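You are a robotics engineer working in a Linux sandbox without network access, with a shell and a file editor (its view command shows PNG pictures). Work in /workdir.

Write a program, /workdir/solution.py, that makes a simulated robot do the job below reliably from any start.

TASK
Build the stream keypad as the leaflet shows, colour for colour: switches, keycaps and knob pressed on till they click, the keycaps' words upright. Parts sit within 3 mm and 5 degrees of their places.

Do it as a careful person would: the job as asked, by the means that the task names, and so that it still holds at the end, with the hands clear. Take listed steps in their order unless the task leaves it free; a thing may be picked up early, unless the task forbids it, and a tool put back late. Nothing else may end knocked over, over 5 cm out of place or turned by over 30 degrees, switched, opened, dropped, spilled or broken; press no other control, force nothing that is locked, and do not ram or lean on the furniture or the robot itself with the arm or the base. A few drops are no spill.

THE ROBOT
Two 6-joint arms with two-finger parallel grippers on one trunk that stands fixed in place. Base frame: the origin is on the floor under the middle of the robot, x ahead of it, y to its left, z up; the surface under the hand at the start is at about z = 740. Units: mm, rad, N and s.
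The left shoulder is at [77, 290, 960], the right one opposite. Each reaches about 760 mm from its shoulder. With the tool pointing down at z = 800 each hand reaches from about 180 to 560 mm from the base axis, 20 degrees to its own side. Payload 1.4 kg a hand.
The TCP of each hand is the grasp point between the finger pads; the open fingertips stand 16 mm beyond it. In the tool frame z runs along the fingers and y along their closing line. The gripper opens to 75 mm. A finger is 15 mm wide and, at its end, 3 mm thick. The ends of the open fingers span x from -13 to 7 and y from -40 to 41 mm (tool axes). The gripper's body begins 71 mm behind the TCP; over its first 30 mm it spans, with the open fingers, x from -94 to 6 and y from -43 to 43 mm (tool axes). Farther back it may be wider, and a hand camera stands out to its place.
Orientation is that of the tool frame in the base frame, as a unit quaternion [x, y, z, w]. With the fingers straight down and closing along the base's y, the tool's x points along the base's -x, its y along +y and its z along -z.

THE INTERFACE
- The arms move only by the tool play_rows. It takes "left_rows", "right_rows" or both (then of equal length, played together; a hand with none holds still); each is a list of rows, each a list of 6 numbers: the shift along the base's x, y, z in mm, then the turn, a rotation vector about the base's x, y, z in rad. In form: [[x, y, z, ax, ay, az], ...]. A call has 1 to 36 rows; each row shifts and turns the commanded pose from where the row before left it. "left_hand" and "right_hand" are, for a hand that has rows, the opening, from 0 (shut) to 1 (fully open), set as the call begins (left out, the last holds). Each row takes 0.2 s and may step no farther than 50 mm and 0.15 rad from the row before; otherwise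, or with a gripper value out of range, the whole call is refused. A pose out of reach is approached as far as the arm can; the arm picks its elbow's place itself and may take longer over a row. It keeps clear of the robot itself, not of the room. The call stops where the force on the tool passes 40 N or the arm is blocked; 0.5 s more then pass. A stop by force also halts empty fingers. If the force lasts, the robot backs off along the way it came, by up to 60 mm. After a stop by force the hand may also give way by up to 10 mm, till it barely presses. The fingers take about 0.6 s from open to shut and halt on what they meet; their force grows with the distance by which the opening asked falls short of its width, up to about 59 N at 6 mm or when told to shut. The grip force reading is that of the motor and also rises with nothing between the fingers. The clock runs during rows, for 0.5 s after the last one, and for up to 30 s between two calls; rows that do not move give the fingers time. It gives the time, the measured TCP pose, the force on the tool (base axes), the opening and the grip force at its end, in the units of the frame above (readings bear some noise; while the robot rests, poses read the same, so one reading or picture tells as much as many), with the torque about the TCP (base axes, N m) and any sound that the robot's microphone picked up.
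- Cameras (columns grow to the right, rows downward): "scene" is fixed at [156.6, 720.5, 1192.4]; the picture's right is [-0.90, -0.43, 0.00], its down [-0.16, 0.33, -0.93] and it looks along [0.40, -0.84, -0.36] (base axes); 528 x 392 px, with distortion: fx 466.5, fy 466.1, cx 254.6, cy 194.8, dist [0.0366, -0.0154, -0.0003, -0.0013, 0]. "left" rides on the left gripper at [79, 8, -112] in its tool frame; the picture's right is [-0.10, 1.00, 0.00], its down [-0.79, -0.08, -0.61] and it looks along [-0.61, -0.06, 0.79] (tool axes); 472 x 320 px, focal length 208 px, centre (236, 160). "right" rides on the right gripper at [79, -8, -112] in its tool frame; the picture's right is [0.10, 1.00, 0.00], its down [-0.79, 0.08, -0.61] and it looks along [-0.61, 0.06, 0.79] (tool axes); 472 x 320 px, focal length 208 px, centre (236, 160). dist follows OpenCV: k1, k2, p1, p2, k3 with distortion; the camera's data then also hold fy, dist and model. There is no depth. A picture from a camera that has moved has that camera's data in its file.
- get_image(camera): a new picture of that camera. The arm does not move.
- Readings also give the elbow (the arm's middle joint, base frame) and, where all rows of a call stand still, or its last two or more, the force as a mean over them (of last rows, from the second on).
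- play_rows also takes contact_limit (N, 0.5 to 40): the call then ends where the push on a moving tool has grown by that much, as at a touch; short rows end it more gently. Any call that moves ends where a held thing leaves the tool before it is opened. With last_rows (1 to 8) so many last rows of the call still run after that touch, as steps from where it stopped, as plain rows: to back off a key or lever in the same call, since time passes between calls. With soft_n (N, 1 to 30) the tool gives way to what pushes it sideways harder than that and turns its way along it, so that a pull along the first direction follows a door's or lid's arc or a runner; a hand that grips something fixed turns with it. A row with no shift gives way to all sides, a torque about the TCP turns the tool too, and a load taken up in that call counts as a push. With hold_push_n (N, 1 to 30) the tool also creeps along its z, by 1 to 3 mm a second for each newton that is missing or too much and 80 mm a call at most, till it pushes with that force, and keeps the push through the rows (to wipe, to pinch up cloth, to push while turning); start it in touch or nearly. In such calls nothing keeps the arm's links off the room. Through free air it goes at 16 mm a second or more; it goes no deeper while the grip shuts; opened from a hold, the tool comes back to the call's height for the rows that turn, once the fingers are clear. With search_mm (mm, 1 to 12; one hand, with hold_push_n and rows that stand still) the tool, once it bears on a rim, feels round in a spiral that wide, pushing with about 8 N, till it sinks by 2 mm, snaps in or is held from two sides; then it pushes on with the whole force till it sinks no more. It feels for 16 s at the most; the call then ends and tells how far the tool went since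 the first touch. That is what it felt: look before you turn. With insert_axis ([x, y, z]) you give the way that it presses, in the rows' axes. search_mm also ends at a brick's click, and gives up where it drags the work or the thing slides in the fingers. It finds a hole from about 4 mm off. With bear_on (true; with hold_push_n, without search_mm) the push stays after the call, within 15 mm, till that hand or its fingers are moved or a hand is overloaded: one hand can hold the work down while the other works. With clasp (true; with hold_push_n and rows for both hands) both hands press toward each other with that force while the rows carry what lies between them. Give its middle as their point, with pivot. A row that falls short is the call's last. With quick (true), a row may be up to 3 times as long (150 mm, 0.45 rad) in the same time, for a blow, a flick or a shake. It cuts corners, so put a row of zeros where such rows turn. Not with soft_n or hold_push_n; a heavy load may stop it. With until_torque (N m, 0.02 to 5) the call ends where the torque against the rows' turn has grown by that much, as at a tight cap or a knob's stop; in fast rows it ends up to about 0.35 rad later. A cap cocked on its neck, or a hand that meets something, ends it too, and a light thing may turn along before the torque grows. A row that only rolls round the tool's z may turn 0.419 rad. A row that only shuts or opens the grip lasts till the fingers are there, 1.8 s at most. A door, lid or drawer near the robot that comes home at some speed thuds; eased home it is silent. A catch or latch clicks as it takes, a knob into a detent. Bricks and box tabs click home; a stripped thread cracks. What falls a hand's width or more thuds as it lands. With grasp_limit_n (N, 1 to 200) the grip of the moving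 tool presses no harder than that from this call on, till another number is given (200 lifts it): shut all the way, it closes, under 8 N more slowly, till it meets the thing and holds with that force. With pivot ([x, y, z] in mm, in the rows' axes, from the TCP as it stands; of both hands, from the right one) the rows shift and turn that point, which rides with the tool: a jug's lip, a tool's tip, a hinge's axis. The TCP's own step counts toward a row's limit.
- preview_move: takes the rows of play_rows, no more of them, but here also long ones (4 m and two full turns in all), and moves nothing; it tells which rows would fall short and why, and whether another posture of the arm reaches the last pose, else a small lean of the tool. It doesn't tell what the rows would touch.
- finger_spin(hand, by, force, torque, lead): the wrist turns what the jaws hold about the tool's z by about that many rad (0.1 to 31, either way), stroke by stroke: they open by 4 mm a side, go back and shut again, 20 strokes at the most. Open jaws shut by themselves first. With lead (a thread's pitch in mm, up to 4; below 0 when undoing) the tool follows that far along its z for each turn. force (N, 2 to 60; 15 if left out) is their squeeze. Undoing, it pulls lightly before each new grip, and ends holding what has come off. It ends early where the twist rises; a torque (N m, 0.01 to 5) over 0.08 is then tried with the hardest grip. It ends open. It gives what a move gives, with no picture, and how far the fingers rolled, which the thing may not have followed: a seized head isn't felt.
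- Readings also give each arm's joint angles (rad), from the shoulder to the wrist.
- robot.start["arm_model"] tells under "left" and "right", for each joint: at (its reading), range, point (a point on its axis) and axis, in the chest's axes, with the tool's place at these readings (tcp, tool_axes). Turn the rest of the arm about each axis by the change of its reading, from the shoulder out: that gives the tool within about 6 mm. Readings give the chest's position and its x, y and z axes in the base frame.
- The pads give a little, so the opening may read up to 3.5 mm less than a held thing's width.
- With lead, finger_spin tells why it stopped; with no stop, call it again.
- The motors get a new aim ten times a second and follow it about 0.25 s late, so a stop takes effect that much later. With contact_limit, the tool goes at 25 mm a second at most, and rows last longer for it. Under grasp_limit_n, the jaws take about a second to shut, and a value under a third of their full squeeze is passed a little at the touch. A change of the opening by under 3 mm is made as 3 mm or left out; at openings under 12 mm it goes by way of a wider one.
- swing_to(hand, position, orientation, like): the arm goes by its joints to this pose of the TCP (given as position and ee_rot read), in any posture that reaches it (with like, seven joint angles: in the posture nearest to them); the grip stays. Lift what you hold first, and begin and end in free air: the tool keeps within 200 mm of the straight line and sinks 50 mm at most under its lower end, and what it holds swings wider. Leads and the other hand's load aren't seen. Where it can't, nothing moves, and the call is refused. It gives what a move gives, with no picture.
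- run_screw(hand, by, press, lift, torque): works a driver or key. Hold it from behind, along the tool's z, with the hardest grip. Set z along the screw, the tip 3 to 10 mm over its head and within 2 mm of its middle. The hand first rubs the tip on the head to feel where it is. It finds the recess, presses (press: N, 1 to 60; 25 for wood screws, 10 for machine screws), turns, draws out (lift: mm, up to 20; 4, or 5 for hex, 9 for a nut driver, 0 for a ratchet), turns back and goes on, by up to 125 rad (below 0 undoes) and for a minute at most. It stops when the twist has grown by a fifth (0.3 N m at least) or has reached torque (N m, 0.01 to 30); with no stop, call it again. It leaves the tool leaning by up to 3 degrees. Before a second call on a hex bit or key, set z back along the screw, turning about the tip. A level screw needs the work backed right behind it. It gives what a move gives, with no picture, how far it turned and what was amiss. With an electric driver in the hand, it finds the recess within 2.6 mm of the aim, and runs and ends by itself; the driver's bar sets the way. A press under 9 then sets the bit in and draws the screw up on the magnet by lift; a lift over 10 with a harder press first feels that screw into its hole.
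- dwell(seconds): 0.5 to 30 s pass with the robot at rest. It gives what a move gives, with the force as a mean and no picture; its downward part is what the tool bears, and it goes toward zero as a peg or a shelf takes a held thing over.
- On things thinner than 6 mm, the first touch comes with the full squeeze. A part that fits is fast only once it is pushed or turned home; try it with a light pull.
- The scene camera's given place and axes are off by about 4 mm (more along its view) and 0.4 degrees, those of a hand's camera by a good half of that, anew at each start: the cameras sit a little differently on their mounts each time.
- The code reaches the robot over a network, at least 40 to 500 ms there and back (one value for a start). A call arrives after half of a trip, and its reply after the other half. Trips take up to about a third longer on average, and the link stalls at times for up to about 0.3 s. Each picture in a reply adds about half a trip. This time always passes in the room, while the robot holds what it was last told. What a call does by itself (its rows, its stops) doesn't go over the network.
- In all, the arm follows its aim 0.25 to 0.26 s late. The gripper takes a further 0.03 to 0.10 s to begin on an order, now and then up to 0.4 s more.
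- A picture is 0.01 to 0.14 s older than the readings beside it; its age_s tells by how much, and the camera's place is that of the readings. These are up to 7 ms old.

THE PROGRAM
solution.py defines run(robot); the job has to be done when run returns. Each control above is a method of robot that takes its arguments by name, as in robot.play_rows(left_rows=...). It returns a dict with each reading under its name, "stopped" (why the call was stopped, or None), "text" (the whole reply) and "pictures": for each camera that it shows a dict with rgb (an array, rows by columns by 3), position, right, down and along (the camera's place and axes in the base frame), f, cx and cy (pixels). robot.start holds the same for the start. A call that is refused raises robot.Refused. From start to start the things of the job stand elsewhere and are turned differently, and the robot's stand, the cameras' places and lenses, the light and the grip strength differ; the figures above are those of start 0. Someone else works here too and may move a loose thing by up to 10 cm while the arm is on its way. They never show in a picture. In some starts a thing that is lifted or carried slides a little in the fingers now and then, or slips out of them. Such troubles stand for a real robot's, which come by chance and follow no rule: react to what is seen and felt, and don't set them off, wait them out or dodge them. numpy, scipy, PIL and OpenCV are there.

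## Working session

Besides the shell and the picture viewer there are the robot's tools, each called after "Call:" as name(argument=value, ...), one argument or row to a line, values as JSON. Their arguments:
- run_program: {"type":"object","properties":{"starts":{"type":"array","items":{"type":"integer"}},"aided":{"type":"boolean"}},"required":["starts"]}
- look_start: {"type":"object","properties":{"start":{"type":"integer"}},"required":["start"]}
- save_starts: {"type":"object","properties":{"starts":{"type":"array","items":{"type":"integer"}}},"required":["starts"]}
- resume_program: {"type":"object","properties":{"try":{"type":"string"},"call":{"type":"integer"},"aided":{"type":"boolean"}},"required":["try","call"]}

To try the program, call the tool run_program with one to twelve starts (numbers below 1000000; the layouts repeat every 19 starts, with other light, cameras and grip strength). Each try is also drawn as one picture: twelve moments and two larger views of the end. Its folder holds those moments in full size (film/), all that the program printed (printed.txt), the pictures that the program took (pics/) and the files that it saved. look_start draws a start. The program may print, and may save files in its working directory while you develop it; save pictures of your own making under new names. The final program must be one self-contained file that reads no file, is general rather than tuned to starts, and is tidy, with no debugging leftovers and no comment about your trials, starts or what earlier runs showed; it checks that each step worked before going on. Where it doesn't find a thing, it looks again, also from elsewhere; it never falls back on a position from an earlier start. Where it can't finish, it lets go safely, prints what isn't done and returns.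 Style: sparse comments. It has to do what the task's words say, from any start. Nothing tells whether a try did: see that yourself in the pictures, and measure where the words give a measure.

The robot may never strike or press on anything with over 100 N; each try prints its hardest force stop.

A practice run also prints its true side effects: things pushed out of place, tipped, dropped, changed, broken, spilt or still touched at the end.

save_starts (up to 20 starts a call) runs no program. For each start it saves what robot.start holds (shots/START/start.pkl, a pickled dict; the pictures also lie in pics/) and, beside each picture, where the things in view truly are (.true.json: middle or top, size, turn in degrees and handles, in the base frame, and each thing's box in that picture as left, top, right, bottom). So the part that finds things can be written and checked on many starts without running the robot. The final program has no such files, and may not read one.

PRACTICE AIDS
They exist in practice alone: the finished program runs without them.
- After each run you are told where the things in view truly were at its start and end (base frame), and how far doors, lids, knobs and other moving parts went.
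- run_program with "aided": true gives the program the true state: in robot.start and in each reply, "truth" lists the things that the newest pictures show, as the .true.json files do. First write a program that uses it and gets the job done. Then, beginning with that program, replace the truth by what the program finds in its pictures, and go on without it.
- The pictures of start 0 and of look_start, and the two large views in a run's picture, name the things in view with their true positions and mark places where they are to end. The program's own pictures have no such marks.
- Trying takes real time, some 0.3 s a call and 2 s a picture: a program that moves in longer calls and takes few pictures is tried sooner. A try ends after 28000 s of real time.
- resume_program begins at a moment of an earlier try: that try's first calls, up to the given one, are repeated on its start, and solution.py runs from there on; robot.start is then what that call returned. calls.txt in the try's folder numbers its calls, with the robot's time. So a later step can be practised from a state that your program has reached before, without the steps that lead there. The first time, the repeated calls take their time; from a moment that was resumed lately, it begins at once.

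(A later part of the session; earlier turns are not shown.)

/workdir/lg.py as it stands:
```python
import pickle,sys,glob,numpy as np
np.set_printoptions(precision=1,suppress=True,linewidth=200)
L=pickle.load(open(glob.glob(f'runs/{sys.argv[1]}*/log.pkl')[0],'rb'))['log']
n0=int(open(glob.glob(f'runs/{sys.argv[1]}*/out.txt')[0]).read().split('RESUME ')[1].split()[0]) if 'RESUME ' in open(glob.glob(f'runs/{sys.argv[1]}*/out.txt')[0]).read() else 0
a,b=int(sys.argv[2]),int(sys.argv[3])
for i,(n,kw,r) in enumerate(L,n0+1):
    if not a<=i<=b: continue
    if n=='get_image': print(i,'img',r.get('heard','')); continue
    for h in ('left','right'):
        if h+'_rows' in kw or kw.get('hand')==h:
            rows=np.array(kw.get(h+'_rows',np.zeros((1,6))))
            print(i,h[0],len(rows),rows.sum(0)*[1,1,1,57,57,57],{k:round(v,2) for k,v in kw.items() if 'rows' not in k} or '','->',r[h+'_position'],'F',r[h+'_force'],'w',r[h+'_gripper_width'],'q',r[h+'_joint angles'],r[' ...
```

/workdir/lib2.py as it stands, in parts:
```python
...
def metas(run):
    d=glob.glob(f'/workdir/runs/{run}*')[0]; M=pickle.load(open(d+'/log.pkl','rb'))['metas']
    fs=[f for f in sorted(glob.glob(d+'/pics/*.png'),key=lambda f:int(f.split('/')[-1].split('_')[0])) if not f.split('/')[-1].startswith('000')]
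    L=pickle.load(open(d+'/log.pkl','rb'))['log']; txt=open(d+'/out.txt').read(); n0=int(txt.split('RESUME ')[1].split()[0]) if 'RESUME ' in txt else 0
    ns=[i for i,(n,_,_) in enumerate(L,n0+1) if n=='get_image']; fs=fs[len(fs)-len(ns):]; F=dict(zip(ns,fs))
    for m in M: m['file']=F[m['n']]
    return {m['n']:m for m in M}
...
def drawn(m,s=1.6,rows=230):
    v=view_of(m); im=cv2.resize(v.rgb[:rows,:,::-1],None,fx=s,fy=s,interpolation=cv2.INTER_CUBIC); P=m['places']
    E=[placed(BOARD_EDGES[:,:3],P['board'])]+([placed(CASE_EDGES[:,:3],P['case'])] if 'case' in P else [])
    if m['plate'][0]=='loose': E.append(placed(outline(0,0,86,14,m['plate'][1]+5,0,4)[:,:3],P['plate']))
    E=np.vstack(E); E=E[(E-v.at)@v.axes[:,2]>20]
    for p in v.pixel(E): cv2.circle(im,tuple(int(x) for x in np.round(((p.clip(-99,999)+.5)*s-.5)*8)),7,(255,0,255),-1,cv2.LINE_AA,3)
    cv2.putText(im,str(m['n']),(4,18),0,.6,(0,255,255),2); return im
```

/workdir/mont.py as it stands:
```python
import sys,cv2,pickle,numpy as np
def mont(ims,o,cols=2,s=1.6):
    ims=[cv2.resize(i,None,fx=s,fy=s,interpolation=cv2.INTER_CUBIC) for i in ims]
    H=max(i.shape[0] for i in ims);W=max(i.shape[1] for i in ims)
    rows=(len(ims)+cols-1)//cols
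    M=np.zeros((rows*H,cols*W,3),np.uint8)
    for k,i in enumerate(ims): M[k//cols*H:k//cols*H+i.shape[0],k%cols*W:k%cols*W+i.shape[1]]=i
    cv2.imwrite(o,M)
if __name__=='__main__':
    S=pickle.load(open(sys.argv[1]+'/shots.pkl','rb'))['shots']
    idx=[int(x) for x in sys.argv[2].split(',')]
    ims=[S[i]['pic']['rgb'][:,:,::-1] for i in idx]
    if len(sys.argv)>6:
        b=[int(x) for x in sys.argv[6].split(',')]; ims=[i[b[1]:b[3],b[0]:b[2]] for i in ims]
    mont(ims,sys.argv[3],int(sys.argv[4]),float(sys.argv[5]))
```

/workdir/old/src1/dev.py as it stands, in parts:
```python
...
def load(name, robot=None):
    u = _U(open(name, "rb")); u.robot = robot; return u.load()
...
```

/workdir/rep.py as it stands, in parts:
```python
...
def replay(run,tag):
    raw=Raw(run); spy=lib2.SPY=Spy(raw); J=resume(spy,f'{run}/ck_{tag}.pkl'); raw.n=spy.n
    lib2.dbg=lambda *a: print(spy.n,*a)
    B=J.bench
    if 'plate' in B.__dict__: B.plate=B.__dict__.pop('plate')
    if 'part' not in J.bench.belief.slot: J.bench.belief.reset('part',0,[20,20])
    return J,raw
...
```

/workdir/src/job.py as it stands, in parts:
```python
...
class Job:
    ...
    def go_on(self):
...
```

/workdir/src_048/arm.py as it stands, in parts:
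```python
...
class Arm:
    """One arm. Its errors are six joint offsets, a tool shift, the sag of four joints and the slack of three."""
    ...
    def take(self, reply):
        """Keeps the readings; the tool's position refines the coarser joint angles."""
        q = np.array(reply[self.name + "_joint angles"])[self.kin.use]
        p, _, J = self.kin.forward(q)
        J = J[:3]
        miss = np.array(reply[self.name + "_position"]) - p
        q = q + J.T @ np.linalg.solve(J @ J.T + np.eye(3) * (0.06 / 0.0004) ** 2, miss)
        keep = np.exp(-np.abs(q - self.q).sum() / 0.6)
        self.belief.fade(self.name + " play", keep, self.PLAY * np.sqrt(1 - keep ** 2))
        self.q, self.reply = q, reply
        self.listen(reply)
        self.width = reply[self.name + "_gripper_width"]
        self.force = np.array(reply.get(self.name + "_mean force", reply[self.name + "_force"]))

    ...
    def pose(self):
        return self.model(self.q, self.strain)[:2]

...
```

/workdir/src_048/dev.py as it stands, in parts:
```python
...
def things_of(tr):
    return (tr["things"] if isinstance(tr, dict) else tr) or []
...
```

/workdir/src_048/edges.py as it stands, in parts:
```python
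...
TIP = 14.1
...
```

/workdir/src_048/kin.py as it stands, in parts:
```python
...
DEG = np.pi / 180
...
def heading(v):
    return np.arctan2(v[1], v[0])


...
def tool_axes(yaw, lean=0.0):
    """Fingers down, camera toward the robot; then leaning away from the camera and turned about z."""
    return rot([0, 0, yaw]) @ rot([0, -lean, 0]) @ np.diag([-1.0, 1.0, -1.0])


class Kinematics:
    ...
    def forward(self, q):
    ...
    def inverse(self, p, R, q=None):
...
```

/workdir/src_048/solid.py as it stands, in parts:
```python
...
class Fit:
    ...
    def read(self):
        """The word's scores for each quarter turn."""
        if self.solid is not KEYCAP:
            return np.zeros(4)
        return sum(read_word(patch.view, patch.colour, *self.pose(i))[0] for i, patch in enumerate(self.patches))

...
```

```bash
cd /workdir && sed -i 's/^            rows=np.array(kw.get(h+._rows.,np.zeros((1,6))))/            rows=np.array(kw.get(h+"_rows",np.zeros((1,6)))); kw={k:v for k,v in kw.items() if not isinstance(v,(list,str)) or "rows" in k}/' lg.py; python3 lg.py 051_start44 83 95 | cut -c1-250; grep -A12 "^83 plate grip" runs/051_start44/out.txt | cut -c1-160; echo; python3 lg.py 051_start46 60 66 | cut -c1-250;  grep -B3 -A6 "^60 plate grip" runs/051_start46/out.txt | cut -c1-200; echo;  python3 lg.py 051_start52 55 70 | cut -c1-250; grep  -A16 "^54 plate grip" runs/051_start52/out.txt | grep -v " plate 0"| cut -c1-160; python3 -c "
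from lib2 import *
mont([drawn(metas('051_start44')[86]),drawn(metas('051_start46')[64]),drawn(metas('051_start52')[65]),drawn(metas('051_start47')[119])],'v/a.png',2,1)"
```

```text
83 img 
84 r 13 [ 211.6 -125.3  -66.1    2.5  -27.5  -16.2] {'right_hand': 0.41} -> [702.7, -141.2, 789.7] F [-0.2, -0.1, -0.9] w 30.5 q [0.274, 1.365, 0.0, 0.524, 0.504, 1.768, 0.274]  
85 r 13 [ 3.   1.4 -5.9  0.6 -0.7  0.7]  -> [714.6, -137.8, 812.2] F [-7.0, -1.8, 1.3] w 30.5 q [0.276, 1.358, 0.0, 0.485, 0.49, 1.775, 0.271]  
86 img 
87 r 4 [0. 0. 0. 0. 0. 0.] {'right_hand': 0.49} -> [707.3, -140.1, 789.6] F [-3.5, -0.9, 2.7] w 36.5 q [0.276, 1.393, 0.0, 0.475, 0.51, 1.775, 0.271]  
88 r 8 [-13.8   6.    4.4  -0.7   3.6   0.2]  -> [692.1, -140.8, 786.4] F [-27.0, -7.3, 0.9] w 36.5 q [0.281, 1.356, 0.0, 0.532, 0.55, 1.775, 0.274]  
89 r 1 [0. 0. 0. 0. 0. 0.]  -> [682.5, -144.0, 761.6] F [6.6, 1.5, -1.6] w 36.5 q [0.279, 1.401, 0.0, 0.513, 0.581, 1.775, 0.272]  
90 r 11 [-53.2  76.  101.2   3.1   1.9  11.4] {'right_hand': 1.0} -> [643.0, -138.6, 786.9] F [4.6, 1.9, -0.8] w 74.5 q [0.307, 1.323, 0.0, 0.518, 0.805, 1.772, 0.26] stopped in row 7 (right hand): the force on the tool passed its limit at 40 N (the 
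91 r 4 [0. 0. 0. 0. 0. 0.] {'right_hand': 1.0} -> [650.9, -140.0, 792.0] F [6.8, 2.9, -0.5] w 74.5 q [0.3, 1.319, 0.0, 0.515, 0.778, 1.772, 0.26]  
92 r 8 [ 6.4 -8.  24.1  0.5 -0.7 -1.8]  -> [642.6, -151.4, 795.5] F [3.7, 0.5, -0.1] w 74.4 q [0.284, 1.307, 0.0, 0.511, 0.84, 1.772, 0.281] stopped in row 8 (right hand): the force on the tool passed its limit at 40 N (the readings are from after th
93 r 1 [0. 0. 0. 0. 0. 0.]  -> [638.3, -151.9, 780.7] F [6.3, 2.3, -1.1] w 74.5 q [0.286, 1.342, 0.0, 0.489, 0.855, 1.772, 0.281]  
94 r 10 [-3.7 86.5 92.4  7.2 -9.7 11.1] {'right_hand': 1.0} -> [633.5, -68.9, 866.9] F [8.2, 3.7, -0.1] w 74.5 q [0.396, 1.112, 0.0, 0.668, 0.723, 1.684, 0.258]  
95 img 
83 plate grip right cost 3.9 False lean 44
86   plate 0.83 [ 9.3 -0.5 -0. ] [-0.   0.   0.4] {'board': (97, 51), 'case': (0, 0)}
86 TROUBLE the right arm does not reach [ 714. -154.  784.] ['  File "solution.py", line 454, in land', '    raise Trouble("the %s arm does not reach %s" % (sel
90 STOP right stopped in row 7 (right hand): the force on the tool passed its limit at 40 N (the readings are from after the stop); the commanded pose is now th
90 TROUBLE the right arm was stopped on its way ['    arm.go(path + [end], opening=opening)', '    raise Trouble("the %s arm was stopped on its way" % self.name
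92 STOP right stopped in row 8 (right hand): the force on the tool passed its limit at 40 N (the readings are from after the stop); the commanded pose is now th
95   refit {'board': (290, 63), 'case': (4, 0)}
95   refitted {'board': (296, 77), 'case': (8, 8)}
95 find plate 0.00 [ 182. -500.  740.] [  -0.   -0. -180.] False [([717.0, -70.0, 759.0], -90.0, 0)]
98 find plate 0.00 [ 182. -500.  740.] [  -0.   -0. -180.] False [([717.0, -70.0, 759.0], -90.0, 0)]
101 find plate 0.00 [ 182. -500.  740.] [  -0.   -0. -180.] False [([717.0, -70.0, 759.0], -90.0, 0)]
104 find plate 0.00 [ 182. -500.  740.] [  -0.   -0. -180.] False [([717.0, -70.0, 759.0], -90.0, 0)]
107 find plate 0.00 [ 182. -500.  740.] [  -0.   -0. -180.] False [([717.0, -70.0, 759.0], -90.0, 0)]

60 img 
61 r 19 [-196.8 -412.8   85.6   -0.5   15.1  -18.8]  -> [251.9, -371.9, 946.5] F [1.4, -0.1, 0.6] w 74.9 q [-0.298, -0.063, 0.0, 2.025, 1.208, 1.56, -0.323]  
62 l 23 [ 424.4 -294.8 -153.9    3.9  -42.    -3.9] {'left_hand': 0.28} -> [649.9, 88.7, 757.2] F [3.3, -1.4, -2.6] w 21.3 q [0.4, 1.492, 0.0, 0.319, 0.766, 1.841, 0.215]  
63 l 13 [ 5.1  6.4 -6.5 -0.1 -0.2 -0.9]  -> [675.8, 84.4, 802.5] F [-2.3, 0.1, 2.2] w 21.3 q [0.393, 1.452, 0.0, 0.276, 0.721, 1.843, 0.208]  
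64 img 
65 l 4 [0. 0. 0. 0. 0. 0.] {'left_hand': 0.36} -> [670.4, 87.8, 790.4] F [-2.4, 1.9, 2.5] w 27.3 q [0.391, 1.466, 0.0, 0.281, 0.735, 1.843, 0.206]  
66 l 8 [-1.2 -5.5 61.3 -0.3 -2.3  0.2]  -> [661.9, 88.2, 823.6] F [1.1, -0.3, -1.4] w 27.3 q [0.394, 1.401, 0.0, 0.272, 0.827, 1.843, 0.206]  
57 after drag [485.2  33.9  -1.6] [587.4  69.5  -1.6] [([470.0, 43.0, 766.0], -90.0, 0)] [([572.0, 80.0, 748.0], -90.0, 0)]
60 after drag [485.2  34.   -1.6] [587.5  69.6  -1.6] [([470.0, 43.0, 766.0], -90.0, 0)] [([572.0, 80.0, 748.0], -90.0, 0)]
60 CKPT near 60 cpu 17
60 plate grip left cost 3.5 True lean 44
64   refit {'board': (109, 5), 'case': (0, 0)}
64   refitted {'board': (105, 14), 'case': (0, 0)}
64   plate 0.00 [0. 0. 0.] [0. 0. 0.] {'board': (105, 14), 'case': (0, 0)}
64 TROUBLE the plate is no longer where it was ['    seen(self.bench.look(arm, (8, 5, 3, 2)))', '    raise Trouble("the plate is no longer where it was")']
70 find plate 0.00 [ 182. -500.  740.] [  -0.   -0. -180.] False [([667.0, 80.0, 759.0], -90.0, 0)]
74 find plate 0.00 [ 182. -500.  740.] [  -0.   -0. -180.] False [([667.0, 80.0, 759.0], -90.0, 0)]

55 r 19 [-240.3 -368.3   82.8   -1.3   15.2  -15.4]  -> [259.7, -373.6, 943.2] F [2.0, -0.8, 0.5] w 75.0 q [-0.319, -0.044, 0.0, 2.016, 1.182, 1.534, -0.302]  
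56 l 27 [ 465.1 -278.8 -161.3    2.6  -52.4   -5.1] {'left_hand': 0.41} -> [709.7, 96.8, 798.8] F [-0.6, -0.3, 2.1] w 31.4 q [0.363, 1.388, 0.0, 0.51, 0.396, 1.874, 0.232]  
57 img 
58 l 13 [  3.3  11.4 -26.6   0.3   0.2  -0.6]  -> [716.3, 108.1, 776.6] F [0.5, -1.5, 1.6] w 31.4 q [0.342, 1.435, 0.0, 0.506, 0.339, 1.873, 0.232]  
59 img 
60 l 14 [-1.9 -2.7 -1.9  0.   0.   0.1]  -> [715.1, 106.3, 776.1] F [0.4, -1.8, 2.2] w 31.4 q [0.346, 1.428, 0.0, 0.524, 0.33, 1.878, 0.237]  
61 img 
62 l 14 [-0.6 -1.4 -0.6  0.2  0.1  0.1]  -> [713.0, 104.6, 772.2] F [-1.9, 0.2, 2.6] w 31.4 q [0.351, 1.428, 0.0, 0.538, 0.321, 1.883, 0.237]  
63 img 
64 l 14 [ 0.6 -0.5  2.  -0.1 -0.1  0.4]  -> [713.8, 103.9, 776.2] F [-0.8, 0.3, 1.9] w 31.4 q [0.351, 1.428, 0.0, 0.522, 0.335, 1.883, 0.243]  
65 img 
66 l 14 [-0.4  0.8 -9.4  0.1 -0.1  0.1]  -> [712.5, 103.6, 770.1] F [-1.4, -0.4, 2.6] w 31.4 q [0.354, 1.442, 0.0, 0.513, 0.337, 1.888, 0.246]  
67 l 14 [ 0.5  0.5 -1.4 -0.  -0.2  0. ]  -> [711.3, 105.7, 769.0] F [-2.7, 0.6, 5.1] w 31.4 q [0.351, 1.438, 0.0, 0.522, 0.339, 1.885, 0.243]  
68 l 14 [ 0.9 -0.4 -1.  -0.1 -0.3  0. ]  -> [712.7, 104.4, 770.3] F [-2.2, -0.3, 5.9] w 31.4 q [0.353, 1.435, 0.0, 0.531, 0.325, 1.887, 0.246]  
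69 l 4 [0. 0. 0. 0. 0. 0.] {'left_hand': 0.5} -> [713.3, 103.7, 770.3] F [-6.6, 1.9, 5.8] w 37.3 q [0.353, 1.449, 0.0, 0.503, 0.339, 1.887, 0.244]  
70 l 8 [  7.8 -10.5  78.8  -1.3  -2.9   0.3]  -> [713.4, 100.9, 791.1] F [0.2, 0.6, -2.5] w 37.3 q [0.358, 1.438, 0.0, 0.438, 0.417, 1.89, 0.246]  
54 plate grip left cost 5.7 False lean 53
59   hover 12 [ 1.9  2.8 -1.8] [ 0.5 -1.5  1.6]
61   hover 9 [0.9 1.8 0.8] [ 0.4 -1.8  2.2]
63   hover 9 [-1.   0.6 -3.3] [-1.9  0.2  2.6]
65   hover 9 [-0.  -0.8  0.8] [-0.8  0.3  1.9]
66   at part [-1.3 -1.2  3.6] [-1.4 -0.4  2.6]
67   at part [-2.3  0.9  2.4] [-2.7  0.6  5.1]
68   at part [-1.1 -0.4  3.7] [-2.2 -0.3  5.9]
68 TROUBLE the fingers do not get to their place ['    arm.reach(*hold.tool(*bench.plate), 2)', '    raise Trouble("the fingers do not get to their place")']
73   refit {'board': (318, 75), 'case': (63, 16)}
73   refitted {'board': (313, 282), 'case': (90, 52)}
```

View /workdir/v/a.png

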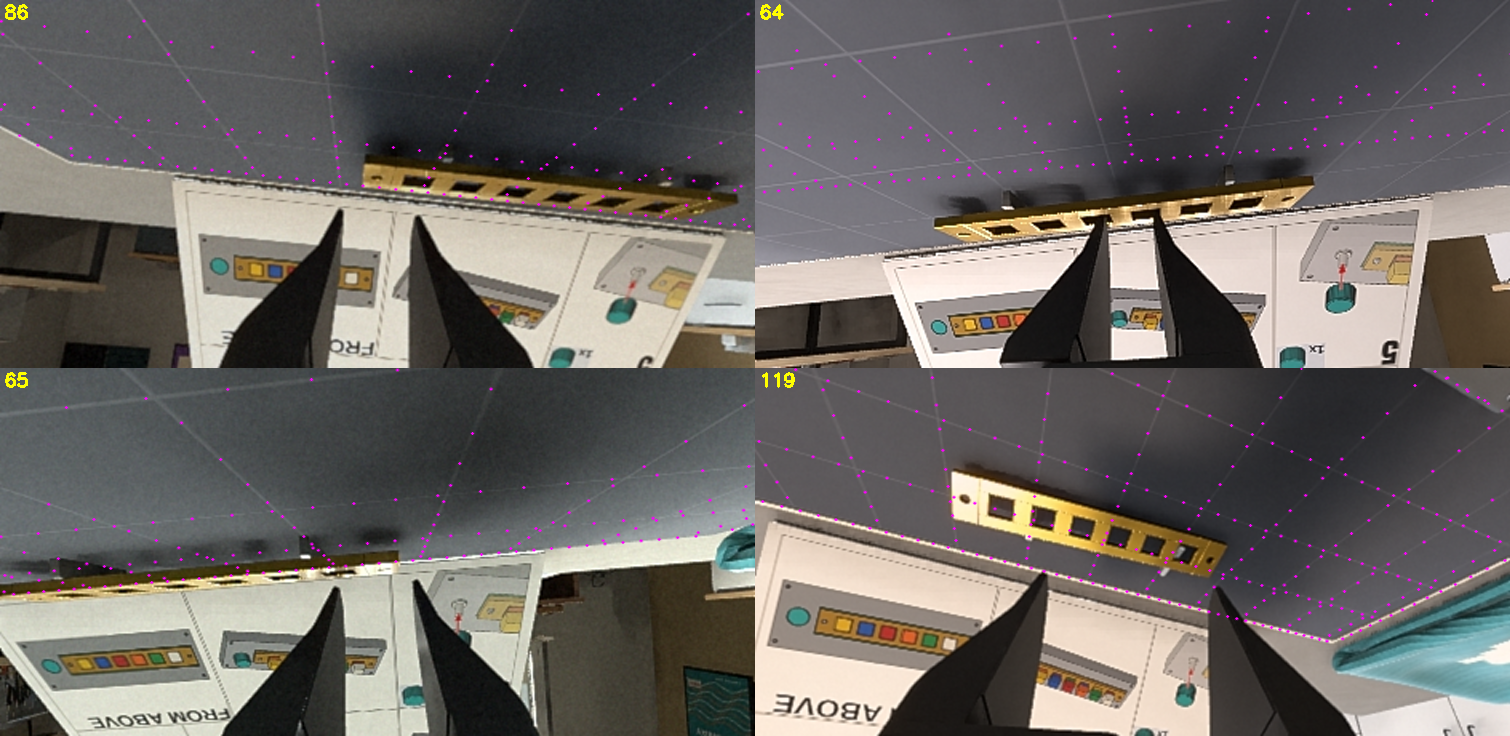

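```bash
cd /workdir && cat > t28.py <<'E'
from rep import *
import lib2
np.set_printoptions(precision=3,suppress=True,linewidth=200)
run,tag,a,b=sys.argv[1],sys.argv[2],int(sys.argv[3]),int(sys.argv[4])
J,raw=replay(run,tag); raw.stop=b
lib2.dbg=lambda *a: None
_a=Arm.answer
def ans(self,reply):
    aim=self.aim.copy(); sent=self.sent[0].copy()
    try: return _a(self,reply)
    finally:
        if raw.n>=a: print(raw.n,self.name[0],'aim',aim,'got',self.q-aim,'cmd',sent.round(),'meas',np.array(reply[self.name+'_position'])-sent.round(),'true',self.pose()[0].round(),'F',self.force,'bias',self.bias)
Arm.answer=ans
print([ (x.kin.lo,x.kin.hi) for x in J.bench.arms][0])
try: J.go_on()
except End as e: print(e)
E
python3 t28.py 051_start46 near 61 66; python3 t28.py 051_start44 near 84 94; sed -n 42,83p src/kin.py; python3 - <<'E'
import pickle
L=pickle.load(open('/workdir/runs/051_start46/log.pkl','rb'))['log']
print(L[61][2]['text'][:900])
E
```

```text
(array([-2.583, -1.536,  0.035, -1.536,  0.035, -2.059]), array([3.019, 2.059, 3.054, 1.536, 3.107, 2.059]))
61 r aim [-0.298 -0.067  2.043  1.198  1.548 -0.325] got [-0.001  0.004 -0.018  0.009  0.012  0.002] cmd [ 250. -369.  943.] meas [ 1.9 -2.9  3.5] true [ 259. -381.  946.] F [2.26 0.04 0.89] bias [ 0.001 -0.007 -0.001 -0.    -0.001  0.006]
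62 l aim [0.402 1.513 0.184 0.809 1.854 0.223] got [-0.002 -0.02   0.135 -0.044 -0.013 -0.008] cmd [663.  84. 788.] meas [-13.1   4.7 -30.8] true [658.  73. 762.] F [ 1.16 -0.29 -0.36] bias [ 0.001 -0.007  0.004 -0.004 -0.002  0.002]
63 l aim [0.387 1.455 0.332 0.708 1.834 0.198] got [ 0.005 -0.002 -0.056  0.012  0.009  0.01 ] cmd [668.  90. 782.] meas [ 7.8 -5.6 20.5] true [683.  67. 809.] F [-2.3  0.1  2.2] bias [ 0.001 -0.007  0.004 -0.004 -0.002  0.002]
Trying again: the plate is no longer where it was
65 l aim [0.387 1.455 0.332 0.708 1.834 0.198] got [ 0.004  0.011 -0.051  0.026  0.009  0.008] cmd [668.  90. 782.] meas [ 2.4 -2.2  8.4] true [677.  70. 796.] F [-1.52  0.03  4.19] bias [ 0.001 -0.022  0.027  0.003 -0.001  0.002]
66 l aim [0.4   1.419 0.179 0.861 1.854 0.206] got [-0.005 -0.017  0.093 -0.035 -0.011  0.   ] cmd [667.  85. 843.] meas [ -5.1   3.2 -19.4] true [670.  72. 829.] F [ 1.1 -0.3 -1.4] bias [ 0.001 -0.022  0.027  0.003 -0.001  0.002]
(67, 'swing_to')
(array([-2.583, -1.536,  0.035, -1.536,  0.035, -2.059]), array([3.019, 2.059, 3.054, 1.536, 3.107, 2.059]))
84 r aim [0.27  1.58  0.037 0.737 1.782 0.268] got [ 0.004 -0.214  0.488 -0.233 -0.014  0.006] cmd [ 713. -143.  808.] meas [-10.3   1.8 -18.3] true [ 691. -157.  773.] F [1.85 1.1  3.13] bias [ 0.    -0.002 -0.013  0.008 -0.001  0.003]
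85 r aim [0.267 1.387 0.463 0.489 1.765 0.262] got [ 0.008 -0.029  0.022  0.001  0.01   0.009] cmd [ 716. -142.  802.] meas [-1.4  4.2 10.2] true [ 704. -154.  795.] F [-7.  -1.8  1.3] bias [ 0.    -0.002 -0.013  0.008 -0.001  0.003]
Trying again: the right arm does not reach [ 714. -154.  784.]
87 r aim [0.267 1.387 0.463 0.489 1.765 0.262] got [0.008 0.007 0.012 0.021 0.01  0.009] cmd [ 716. -142.  802.] meas [ -8.7   1.9 -12.4] true [ 696. -157.  774.] F [-18.14  -4.51   2.26] bias [-0.001 -0.004 -0.028  0.016 -0.001  0.003]
88 r aim [0.282 1.417 0.349 0.639 1.77  0.274] got [-0.001 -0.06   0.184 -0.088  0.005 -0.   ] cmd [ 702. -136.  806.] meas [ -9.9  -4.8 -19.6] true [ 681. -159.  772.] F [-27.   -7.3   0.9] bias [-0.001 -0.004 -0.028  0.016 -0.001  0.003]
89 r aim [0.281 1.357 0.533 0.551 1.775 0.274] got [-0.001  0.045 -0.02   0.03  -0.    -0.002] cmd [ 692. -141.  786.] meas [ -9.5  -3.  -24.4] true [ 671. -162.  748.] F [ 6.6  1.5 -1.6] bias [-0.001 -0.004 -0.028  0.016 -0.001  0.003]
90 r aim [0.396 1.076 0.678 0.696 1.674 0.247] got [-0.09   0.247 -0.16   0.11   0.098  0.013] cmd [639. -65. 888.] meas [   4.   -73.6 -101.1] true [ 632. -157.  776.] F [ 4.6  1.9 -0.8] bias [-0.001 -0.004 -0.028  0.016 -0.001  0.003]
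Trying again: the right arm was stopped on its way
91 r aim [0.307 1.323 0.518 0.805 1.772 0.26 ] got [-0.006 -0.004 -0.003 -0.027 -0.     0.   ] cmd [ 643. -139.  787.] meas [ 7.9 -1.   5. ] true [ 640. -158.  780.] F [ 7.61  2.46 -1.23] bias [-0.001 -0.004 -0.028  0.016 -0.001  0.003]
92 r aim [0.291 1.365 0.34  0.929 1.776 0.275] got [-0.006 -0.058  0.171 -0.089 -0.004  0.006] cmd [ 649. -147.  811.] meas [ -6.4  -4.4 -15.5] true [ 630. -167.  784.] F [ 3.7  0.5 -0.1] bias [-0.001 -0.004 -0.028  0.016 -0.001  0.003]
93 r aim [0.285 1.307 0.511 0.84  1.772 0.281] got [ 0.001  0.036 -0.022  0.014  0.    -0.   ] cmd [ 643. -151.  795.] meas [ -4.7  -0.9 -14.3] true [ 626. -168.  770.] F [ 6.3  2.3 -1.1] bias [-0.001 -0.004 -0.028  0.016 -0.001  0.003]
94 r aim [0.396 1.075 0.678 0.696 1.673 0.246] got [-0.     0.036 -0.01   0.026  0.011  0.012] cmd [639. -65. 888.] meas [ -5.5  -3.9 -21.1] true [626. -87. 853.] F [7.83 3.07 0.2 ] bias [-0.001 -0.004 -0.028  0.016 -0.001  0.003]
(95, 'get_image')
class Kinematics:
    def __init__(self, model, chest):
        use = [i for i, r in enumerate(model["range"]) if r[1] > r[0]]
        self.use = use
        self.at = np.array(model["at"])[use]
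        self.lo, self.hi = np.array(model["range"])[use].T
        self.point = np.array(model["point"])[use] + chest
        self.axis = np.array(model["axis"])[use]
        self.axis /= np.linalg.norm(self.axis, axis=1)[:, None]
        self.tcp = np.array(model["tcp"]) + chest
        u, _, vt = np.linalg.svd(np.array(model["tool_axes"]).T)
        self.axes = u @ vt

    def forward(self, q):
        R, t = np.eye(3), np.zeros(3)
        points, axes = [], []
        for p, a, d in zip(self.point, self.axis, q - self.at):
            points.append(R @ p + t)
            axes.append(R @ a)
            S = rot(a * d)
            t = t + R @ (p - S @ p)
            R = R @ S
        tcp = R @ self.tcp + t
        axes = np.array(axes)
        J = np.vstack([np.cross(axes, tcp - np.array(points)).T, axes.T])
        return tcp, R @ self.axes, J

    def inverse(self, p, R, q=None):
        q = self.at.copy() if q is None else np.array(q, float)
        w = np.array([1, 1, 1, 200, 200, 200.0])
        misses = [np.inf] * 4
        for _ in range(60):
            p0, R0, J = self.forward(q)
            e = np.r_[p - p0, rotvec(R @ R0.T)] * w
            misses.append(np.linalg.norm(e))
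            if misses[-1] < 0.05 or misses[-1] > 0.97 * misses[-5]:
                break
            J = J * w[:, None]
            dq = np.linalg.solve(J.T @ J + 20 * np.eye(6), J.T @ e)
            dq *= min(1, 0.4 / np.abs(dq).max())
            q = np.clip(q + dq, self.lo, self.hi)
        return q, misses[-1]
time: 151.8
left_position: [649.9, 88.7, 757.2]
left_ee_rot: [0.051, 0.951, 0.04, 0.302]
left_force: [3.3, -1.4, -2.6]
left_mean force: [1.16, -0.29, -0.36]
left_ft_torque: [0.03, 0.1, -0.05]
left_gripper_width: 21.3
left_gripper_force: 0.0
left_joint angles: [0.4, 1.492, 0.0, 0.319, 0.766, 1.841, 0.215]
left_elbow: [321.0, 190.1, 980.9]
right_position: [251.6, -371.8, 946.3]
right_ee_rot: [-0.012, 1.0, 0.009, -0.011]
right_force: [2.7, 0.4, -0.4]
right_mean force: [1.91, 0.11, 0.71]
right_ft_torque: [-0.04, 0.02, -0.02]
right_gripper_width: 74.9
right_gripper_force: 0.0
right_joint angles: [-0.298, -0.063, 0.0, 2.025, 1.208, 1.559, -0.323]
right_elbow: [63.2, -301.1, 1223.1]
left joints allow a turn about the tool's z of: [0.0, -0.175]
chest position: [-0.1, 0.0, 960.1]
chest axes: [[1.0, 0.0, 0.0], [0.0, 1.0, 0.0], [0.0, 0.0, 1.0]]
```

```bash
cd /workdir && cat > t29.py <<'E'
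from lib2 import *
np.set_printoptions(precision=2,suppress=True,linewidth=200)
for s in list(range(19))+[20,22,23,24,25,26,29,31]:
    st=pickle.load(open(f'shots/{s}/start.pkl','rb'))
    T={t['name']:t for t in things_of(json.load(open(f'shots/{s}/pics/000_scene.true.json')))}
    c=np.array(T['switch plate']['centre'])
    if c[0]<690: continue
    side='left' if c[1]>0 else 'right'; k=Kinematics(st['arm_model'][side],np.array(st['chest position']))
    a,b=k.point[2]-k.point[1],k.point[3]-k.point[2]; n=k.axis[2]; a,b=a-n*(a@n),b-n*(b@n)
    sing=k.at[2]-np.arctan2(np.cross(a,b)@n,a@b); k.lo[2]=sing+.02
    out=[]
    for yaw in (0,8):
      for lean in np.array([44,47,50,53])*DEG:
        sg=np.sign(c[1]); R=tool_axes(-sg*yaw*DEG,lean); corner=np.r_[c[0]+4.3*(np.tan(lean)-1/np.tan(lean))/2,c[1]+sg*76.5,762-4.3]
        p=corner-R@[5.9,0,TIP]; q,m=k.inverse(p,R,np.r_[-heading(p-k.point[0]),1.2,1.5,.8,np.pi/2,0])
        L=np.linalg.norm(a)+np.linalg.norm(b); out.append(-m if m>.3 else L*(1-np.cos((q[2]-sing)/2)))
    print(s,c,st['chest position'],'sing %.3f'%sing,np.linalg.norm(a).round(),np.linalg.norm(b).round(),np.round(out))
E
python3 t29.py; grep -h "plate grip" runs/051_start{38,40}/out.txt runs/047*/out.txt runs/048*/out.txt | grep False | cut -c1-100; grep -h "after drag" runs/0[45]*/out.txt | sed 's/.*\[(\[/[/' | sort | uniq -c
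```

```text
0 [717. -20. 759.] [-0.2, 0.1, 960.2] sing 0.241 264.0 252.0 [-181.  -61.    3.   13. -164.  -36.    8.   18.]
1 [717. 130. 759.] [-0.0, -0.1, 960.0] sing 0.240 264.0 252.0 [12. 23. 33. 43. 13. 24. 35. 45.]
2 [717.  80. 759.] [-0.0, -0.1, 960.0] sing 0.240 264.0 252.0 [ 1. 12. 22. 32.  4. 15. 25. 35.]
6 [717. -70. 759.] [-0.0, 0.2, 959.9] sing 0.241 264.0 252.0 [-26.   9.  19.  29.   2.  13.  23.  33.]
7 [723.  44. 759.] [-0.1, -0.0, 960.0] sing 0.240 264.0 252.0 [-189. -115.    6.   15. -171.   -4.   10.   20.]
11 [717.  30. 759.] [-0.0, -0.0, 960.0] sing 0.240 264.0 252.0 [-171.  -59.    7.   16. -146.    1.   12.   21.]
12 [717.  30. 759.] [-0.0, 0.1, 960.1] sing 0.240 264.0 252.0 [-171.  -60.    7.   16. -146.    1.   12.   21.]
14 [717.  30. 759.] [0.0, -0.1, 960.0] sing 0.240 264.0 252.0 [-170.  -55.    7.   17. -144.    2.   12.   22.]
20 [717. 130. 759.] [-0.0, 0.1, 960.0] sing 0.240 264.0 252.0 [12. 23. 33. 43. 13. 24. 35. 44.]
25 [717. -70. 759.] [0.0, -0.0, 960.1] sing 0.240 264.0 252.0 [-26.   9.  19.  29.   2.  13.  23.  33.]
26 [723.  44. 759.] [-0.2, 0.0, 960.0] sing 0.240 264.0 252.0 [-189. -115.    6.   15. -171.   -4.   10.   20.]
31 [717.  30. 759.] [-0.0, 0.0, 960.1] sing 0.240 264.0 252.0 [-172.  -59.    7.   16. -146.    1.   12.   21.]
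85 plate grip right cost 4.8 False lean 50
112 plate grip left cost 4.3 False lean 47
87 plate grip right cost 4.8 False lean 50
78 plate grip left cost 5.3 False lean 53
62 plate grip left cost 4.4 False lean 47
108 plate grip left cost 4.4 False lean 47
82 plate grip left cost 5.0 False lean 50
112 plate grip left cost 3.8 False lean 44
117 plate grip right cost 3.7 False lean 41
140 plate grip left cost 5.4 False lean 53
157 plate grip left cost 5.5 False lean 53
      2 [522.0, -20.0, 748.0], -90.0, 0)]
      6 [522.0, 30.0, 748.0], -90.0, 0)]
      2 [522.0, 80.0, 748.0], -90.0, 0)]
      2 [529.0, 135.0, 748.0], -90.0, 0)]
      2 [571.0, 129.0, 748.0], -90.0, 0)]
      2 [572.0, -70.0, 748.0], -90.0, 0)]
      2 [572.0, 30.0, 748.0], -90.0, 0)]
      2 [572.0, 80.0, 748.0], -90.0, 0)]
      2 [578.0, -19.0, 748.0], -89.0, 0)]
      2 [621.0, 129.0, 748.0], -90.0, 0)]
      6 [622.0, -20.0, 748.0], -90.0, 0)]
      2 [622.0, -70.0, 748.0], -90.0, 0)]
     10 [622.0, 30.0, 748.0], -90.0, 0)]
      6 [622.0, 80.0, 748.0], -90.0, 0)]
      2 [628.0, 43.0, 748.0], -89.0, 0)]
```

```bash
cd /workdir && cat > t30.py <<'E'
from rep import *
import lib2
np.set_printoptions(precision=3,suppress=True,linewidth=200)
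for run in sys.argv[1:]:
    J,raw=replay(run,'near'); B=J.bench
    out=open(f'runs/{run}/out.txt').read().split('\n')
    l=[l for l in out if 'plate grip ' in l][0]; arm=B.arms[' right ' in l]; n0=int(l.split()[0])
    ns=[int(x.split()[0]) for x in out if ('at part' in x) and int(x.split()[0])>n0][:1]
    if not ns: continue
    r=raw.L[ns[0]-1][2]; q=np.array(r[arm.name+'_joint angles'])[arm.kin.use]; p,R,_=arm.kin.forward(q)
    m=[m for n,m in raw.M.items() if n<ns[0]][-1]
    print(run,l[l.index('grip'):],'q',q,'FK-read',(p-r[arm.name+'_position']).round(1),'read',r[arm.name+'_position'],'readlean %.1f'%(np.arccos(-R[2,2])/DEG),'lean %.1f'%(np.arccos(-m['R'][2,2])/DEG),'F',r[arm.name+'_force'],'board',m['places']['board'][:2].round(),'case',m['places']['case'][:2].round(),B.belief[arm.name][1:4],B.belief[arm.name][9:12])
E
python3 t30.py 051_start52 051_start38 051_start40 047_start0 047_start12 048_start11 048_start26 2>&1 | cut -c1-400; grep -h -A14 "plate grip.*False" runs/051_start38/out.txt runs/048_start11/out.txt runs/048_start26/out.txt| grep "hover\|at part\|gripped\|grip " | cut -c1-100
```

```text
051_start52 grip left cost 5.7 False lean 53 q [0.354 1.442 0.513 0.337 1.888 0.246] FK-read [-0.2 -0.2  0.1] read [712.5, 103.6, 770.1] readlean 51.1 lean 52.9 F [-1.4, -0.4, 2.6] board [629.  19.] case [531. -14.] [ 0.002 -0.012 -0.037] [0.002 0.005 0.003]
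051_start38 grip right cost 4.8 False lean 50 q [0.354 1.363 0.642 0.25  1.838 0.26 ] FK-read [ 0.2 -0.2 -0.4] read [711.9, -94.0, 783.1] readlean 52.4 lean 50.1 F [-0.4, 0.5, 1.9] board [617. -29.] case [520. -26.] [ 0.015 -0.01   0.032] [-0.004  0.014  0.007]
051_start40 grip left cost 4.3 False lean 47 q [0.258 1.351 0.648 0.33  1.775 0.206] FK-read [-0.1  0.5 -0.1] read [713.4, 153.0, 775.2] readlean 47.7 lean 47.0 F [0.6, 0.3, 2.7] board [620.  79.] case [523.  61.] [ 0.001 -0.006 -0.   ] [0.002 0.008 0.002]
047_start0 grip right cost 4.8 False lean 50 q [0.353 1.358 0.668 0.223 1.834 0.253] FK-read [-0.4  0.7 -0.1] read [712.0, -95.2, 780.1] readlean 52.7 lean 49.3 F [0.1, 0.5, 1.3] board [617. -28.] case [521. -27.] [ 0.017 -0.018  0.04 ] [-0.004  0.015  0.008]
047_start12 grip left cost 4.4 False lean 47 q [0.333 1.412 0.485 0.377 1.801 0.223] FK-read [ 0.2  0.6 -0.1] read [717.3, 102.2, 793.5] readlean 51.0 lean 46.6 F [-0.4, -0.3, 1.7] board [616.  30.] case [519.  -5.] [ 0.03  -0.027  0.061] [-0.004  0.008  0.007]
048_start11 grip left cost 5.0 False lean 50 q [0.318 1.415 0.548 0.333 1.789 0.283] FK-read [-0.1 -0.7  0.5] read [714.4, 110.6, 772.1] readlean 49.6 lean 50.1 F [-0.4, 0.0, 2.4] board [616.  17.] case [518.  17.] [-0.004 -0.014 -0.008] [0.005 0.008 0.004]
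048_start26 grip left cost 5.4 False lean 53 q [0.311 1.398 0.607 0.246 1.824 0.23 ] FK-read [-0.1 -0.5  0.3] read [722.2, 121.2, 773.8] readlean 52.5 lean 51.8 F [0.9, 0.2, 1.8] board [632.  32.] case [533.  -4.] [ 0.001 -0.013 -0.029] [0.002 0.006 0.004]
85 plate grip right cost 4.8 False lean 50
90   hover 12 [0.8 1.2 2. ] [-1.9 -0.2  0.8]
92   hover 9 [-1.  -0.8 -2.8] [-0.6  0.3  1. ]
94   hover 9 [ 0.2 -0.7 -0.4] [0.9 0.9 1.3]
95   at part [1.1 0.6 2. ] [-0.4  0.5  1.9]
96   at part [ 0.9 -0.7 -1.4] [1.2 0.7 1. ]
97 plate gripped 17.9 [ 1.  -0.6 -1.8] [0.2 0.4 2.1] [([716.0, -21.0, 759.0], -90.0, 0)]
82 plate grip left cost 5.0 False lean 50
88   hover 12 [ 2.2 -0.2  3.6] [-1.6  1.   1.8]
90   hover 9 [ 0.8 -1.1  1.9] [-1.6  0.1  1.7]
92   hover 9 [1.  0.2 2. ] [-2.2  1.1  1.3]
94   hover 9 [ 0.4 -0.7  0.8] [-2.1 -0.6  1.1]
95   at part [ 2.1 -0.3  2.9] [-0.4  0.   2.4]
96   at part [1.  0.3 1.5] [ 0.8 -0.6  0.9]
97 plate gripped 17.8 [1.3 0.3 1.4] [ 0.1 -0.3  2.6] [([717.0, 30.0, 759.0], -90.0, 0)]
140 plate grip left cost 5.4 False lean 53
145   hover 12 [ 1.7  0.7 -1.5] [ 0.6 -0.1  2. ]
147   hover 9 [0.6 0.5 2.8] [0.4 0.6 2.5]
149   hover 9 [ 0.2 -1.7  1.2] [-0.5  0.3  1.7]
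151   hover 9 [-0.5  0.9 -6.2] [-3.5  1.   1.1]
153   hover 9 [-3.4  0.3 -6.5] [-7.   2.1  2.2]
154   at part [ 3.2 -1.2  6.9] [0.9 0.2 1.8]
157 plate grip left cost 5.5 False lean 53
161   hover 12 [1.  0.3 3.5] [-1.   0.1  2.5]
163   hover 9 [ 0.7 -1.4  3.3] [ 1.4 -0.9  1.1]
165   hover 9 [1.6 0.8 2.6] [0.2 0.5 1.3]
167   hover 9 [-3.1  1.9 -7.4] [-4.5  1.3  0.6]
169   hover 9 [ 1.9 -0.8  1.4] [ 0.2 -0.1  2.3]
170   at part [-1.1  0.2 -0.2] [-3.5 -0.1  2.5]
171 plate gripped 18.0 [-1.1  0.4 -0.2] [-1.   0.1  2.3] [([723.0, 44.0, 759.0], -90.0, 0)]
```

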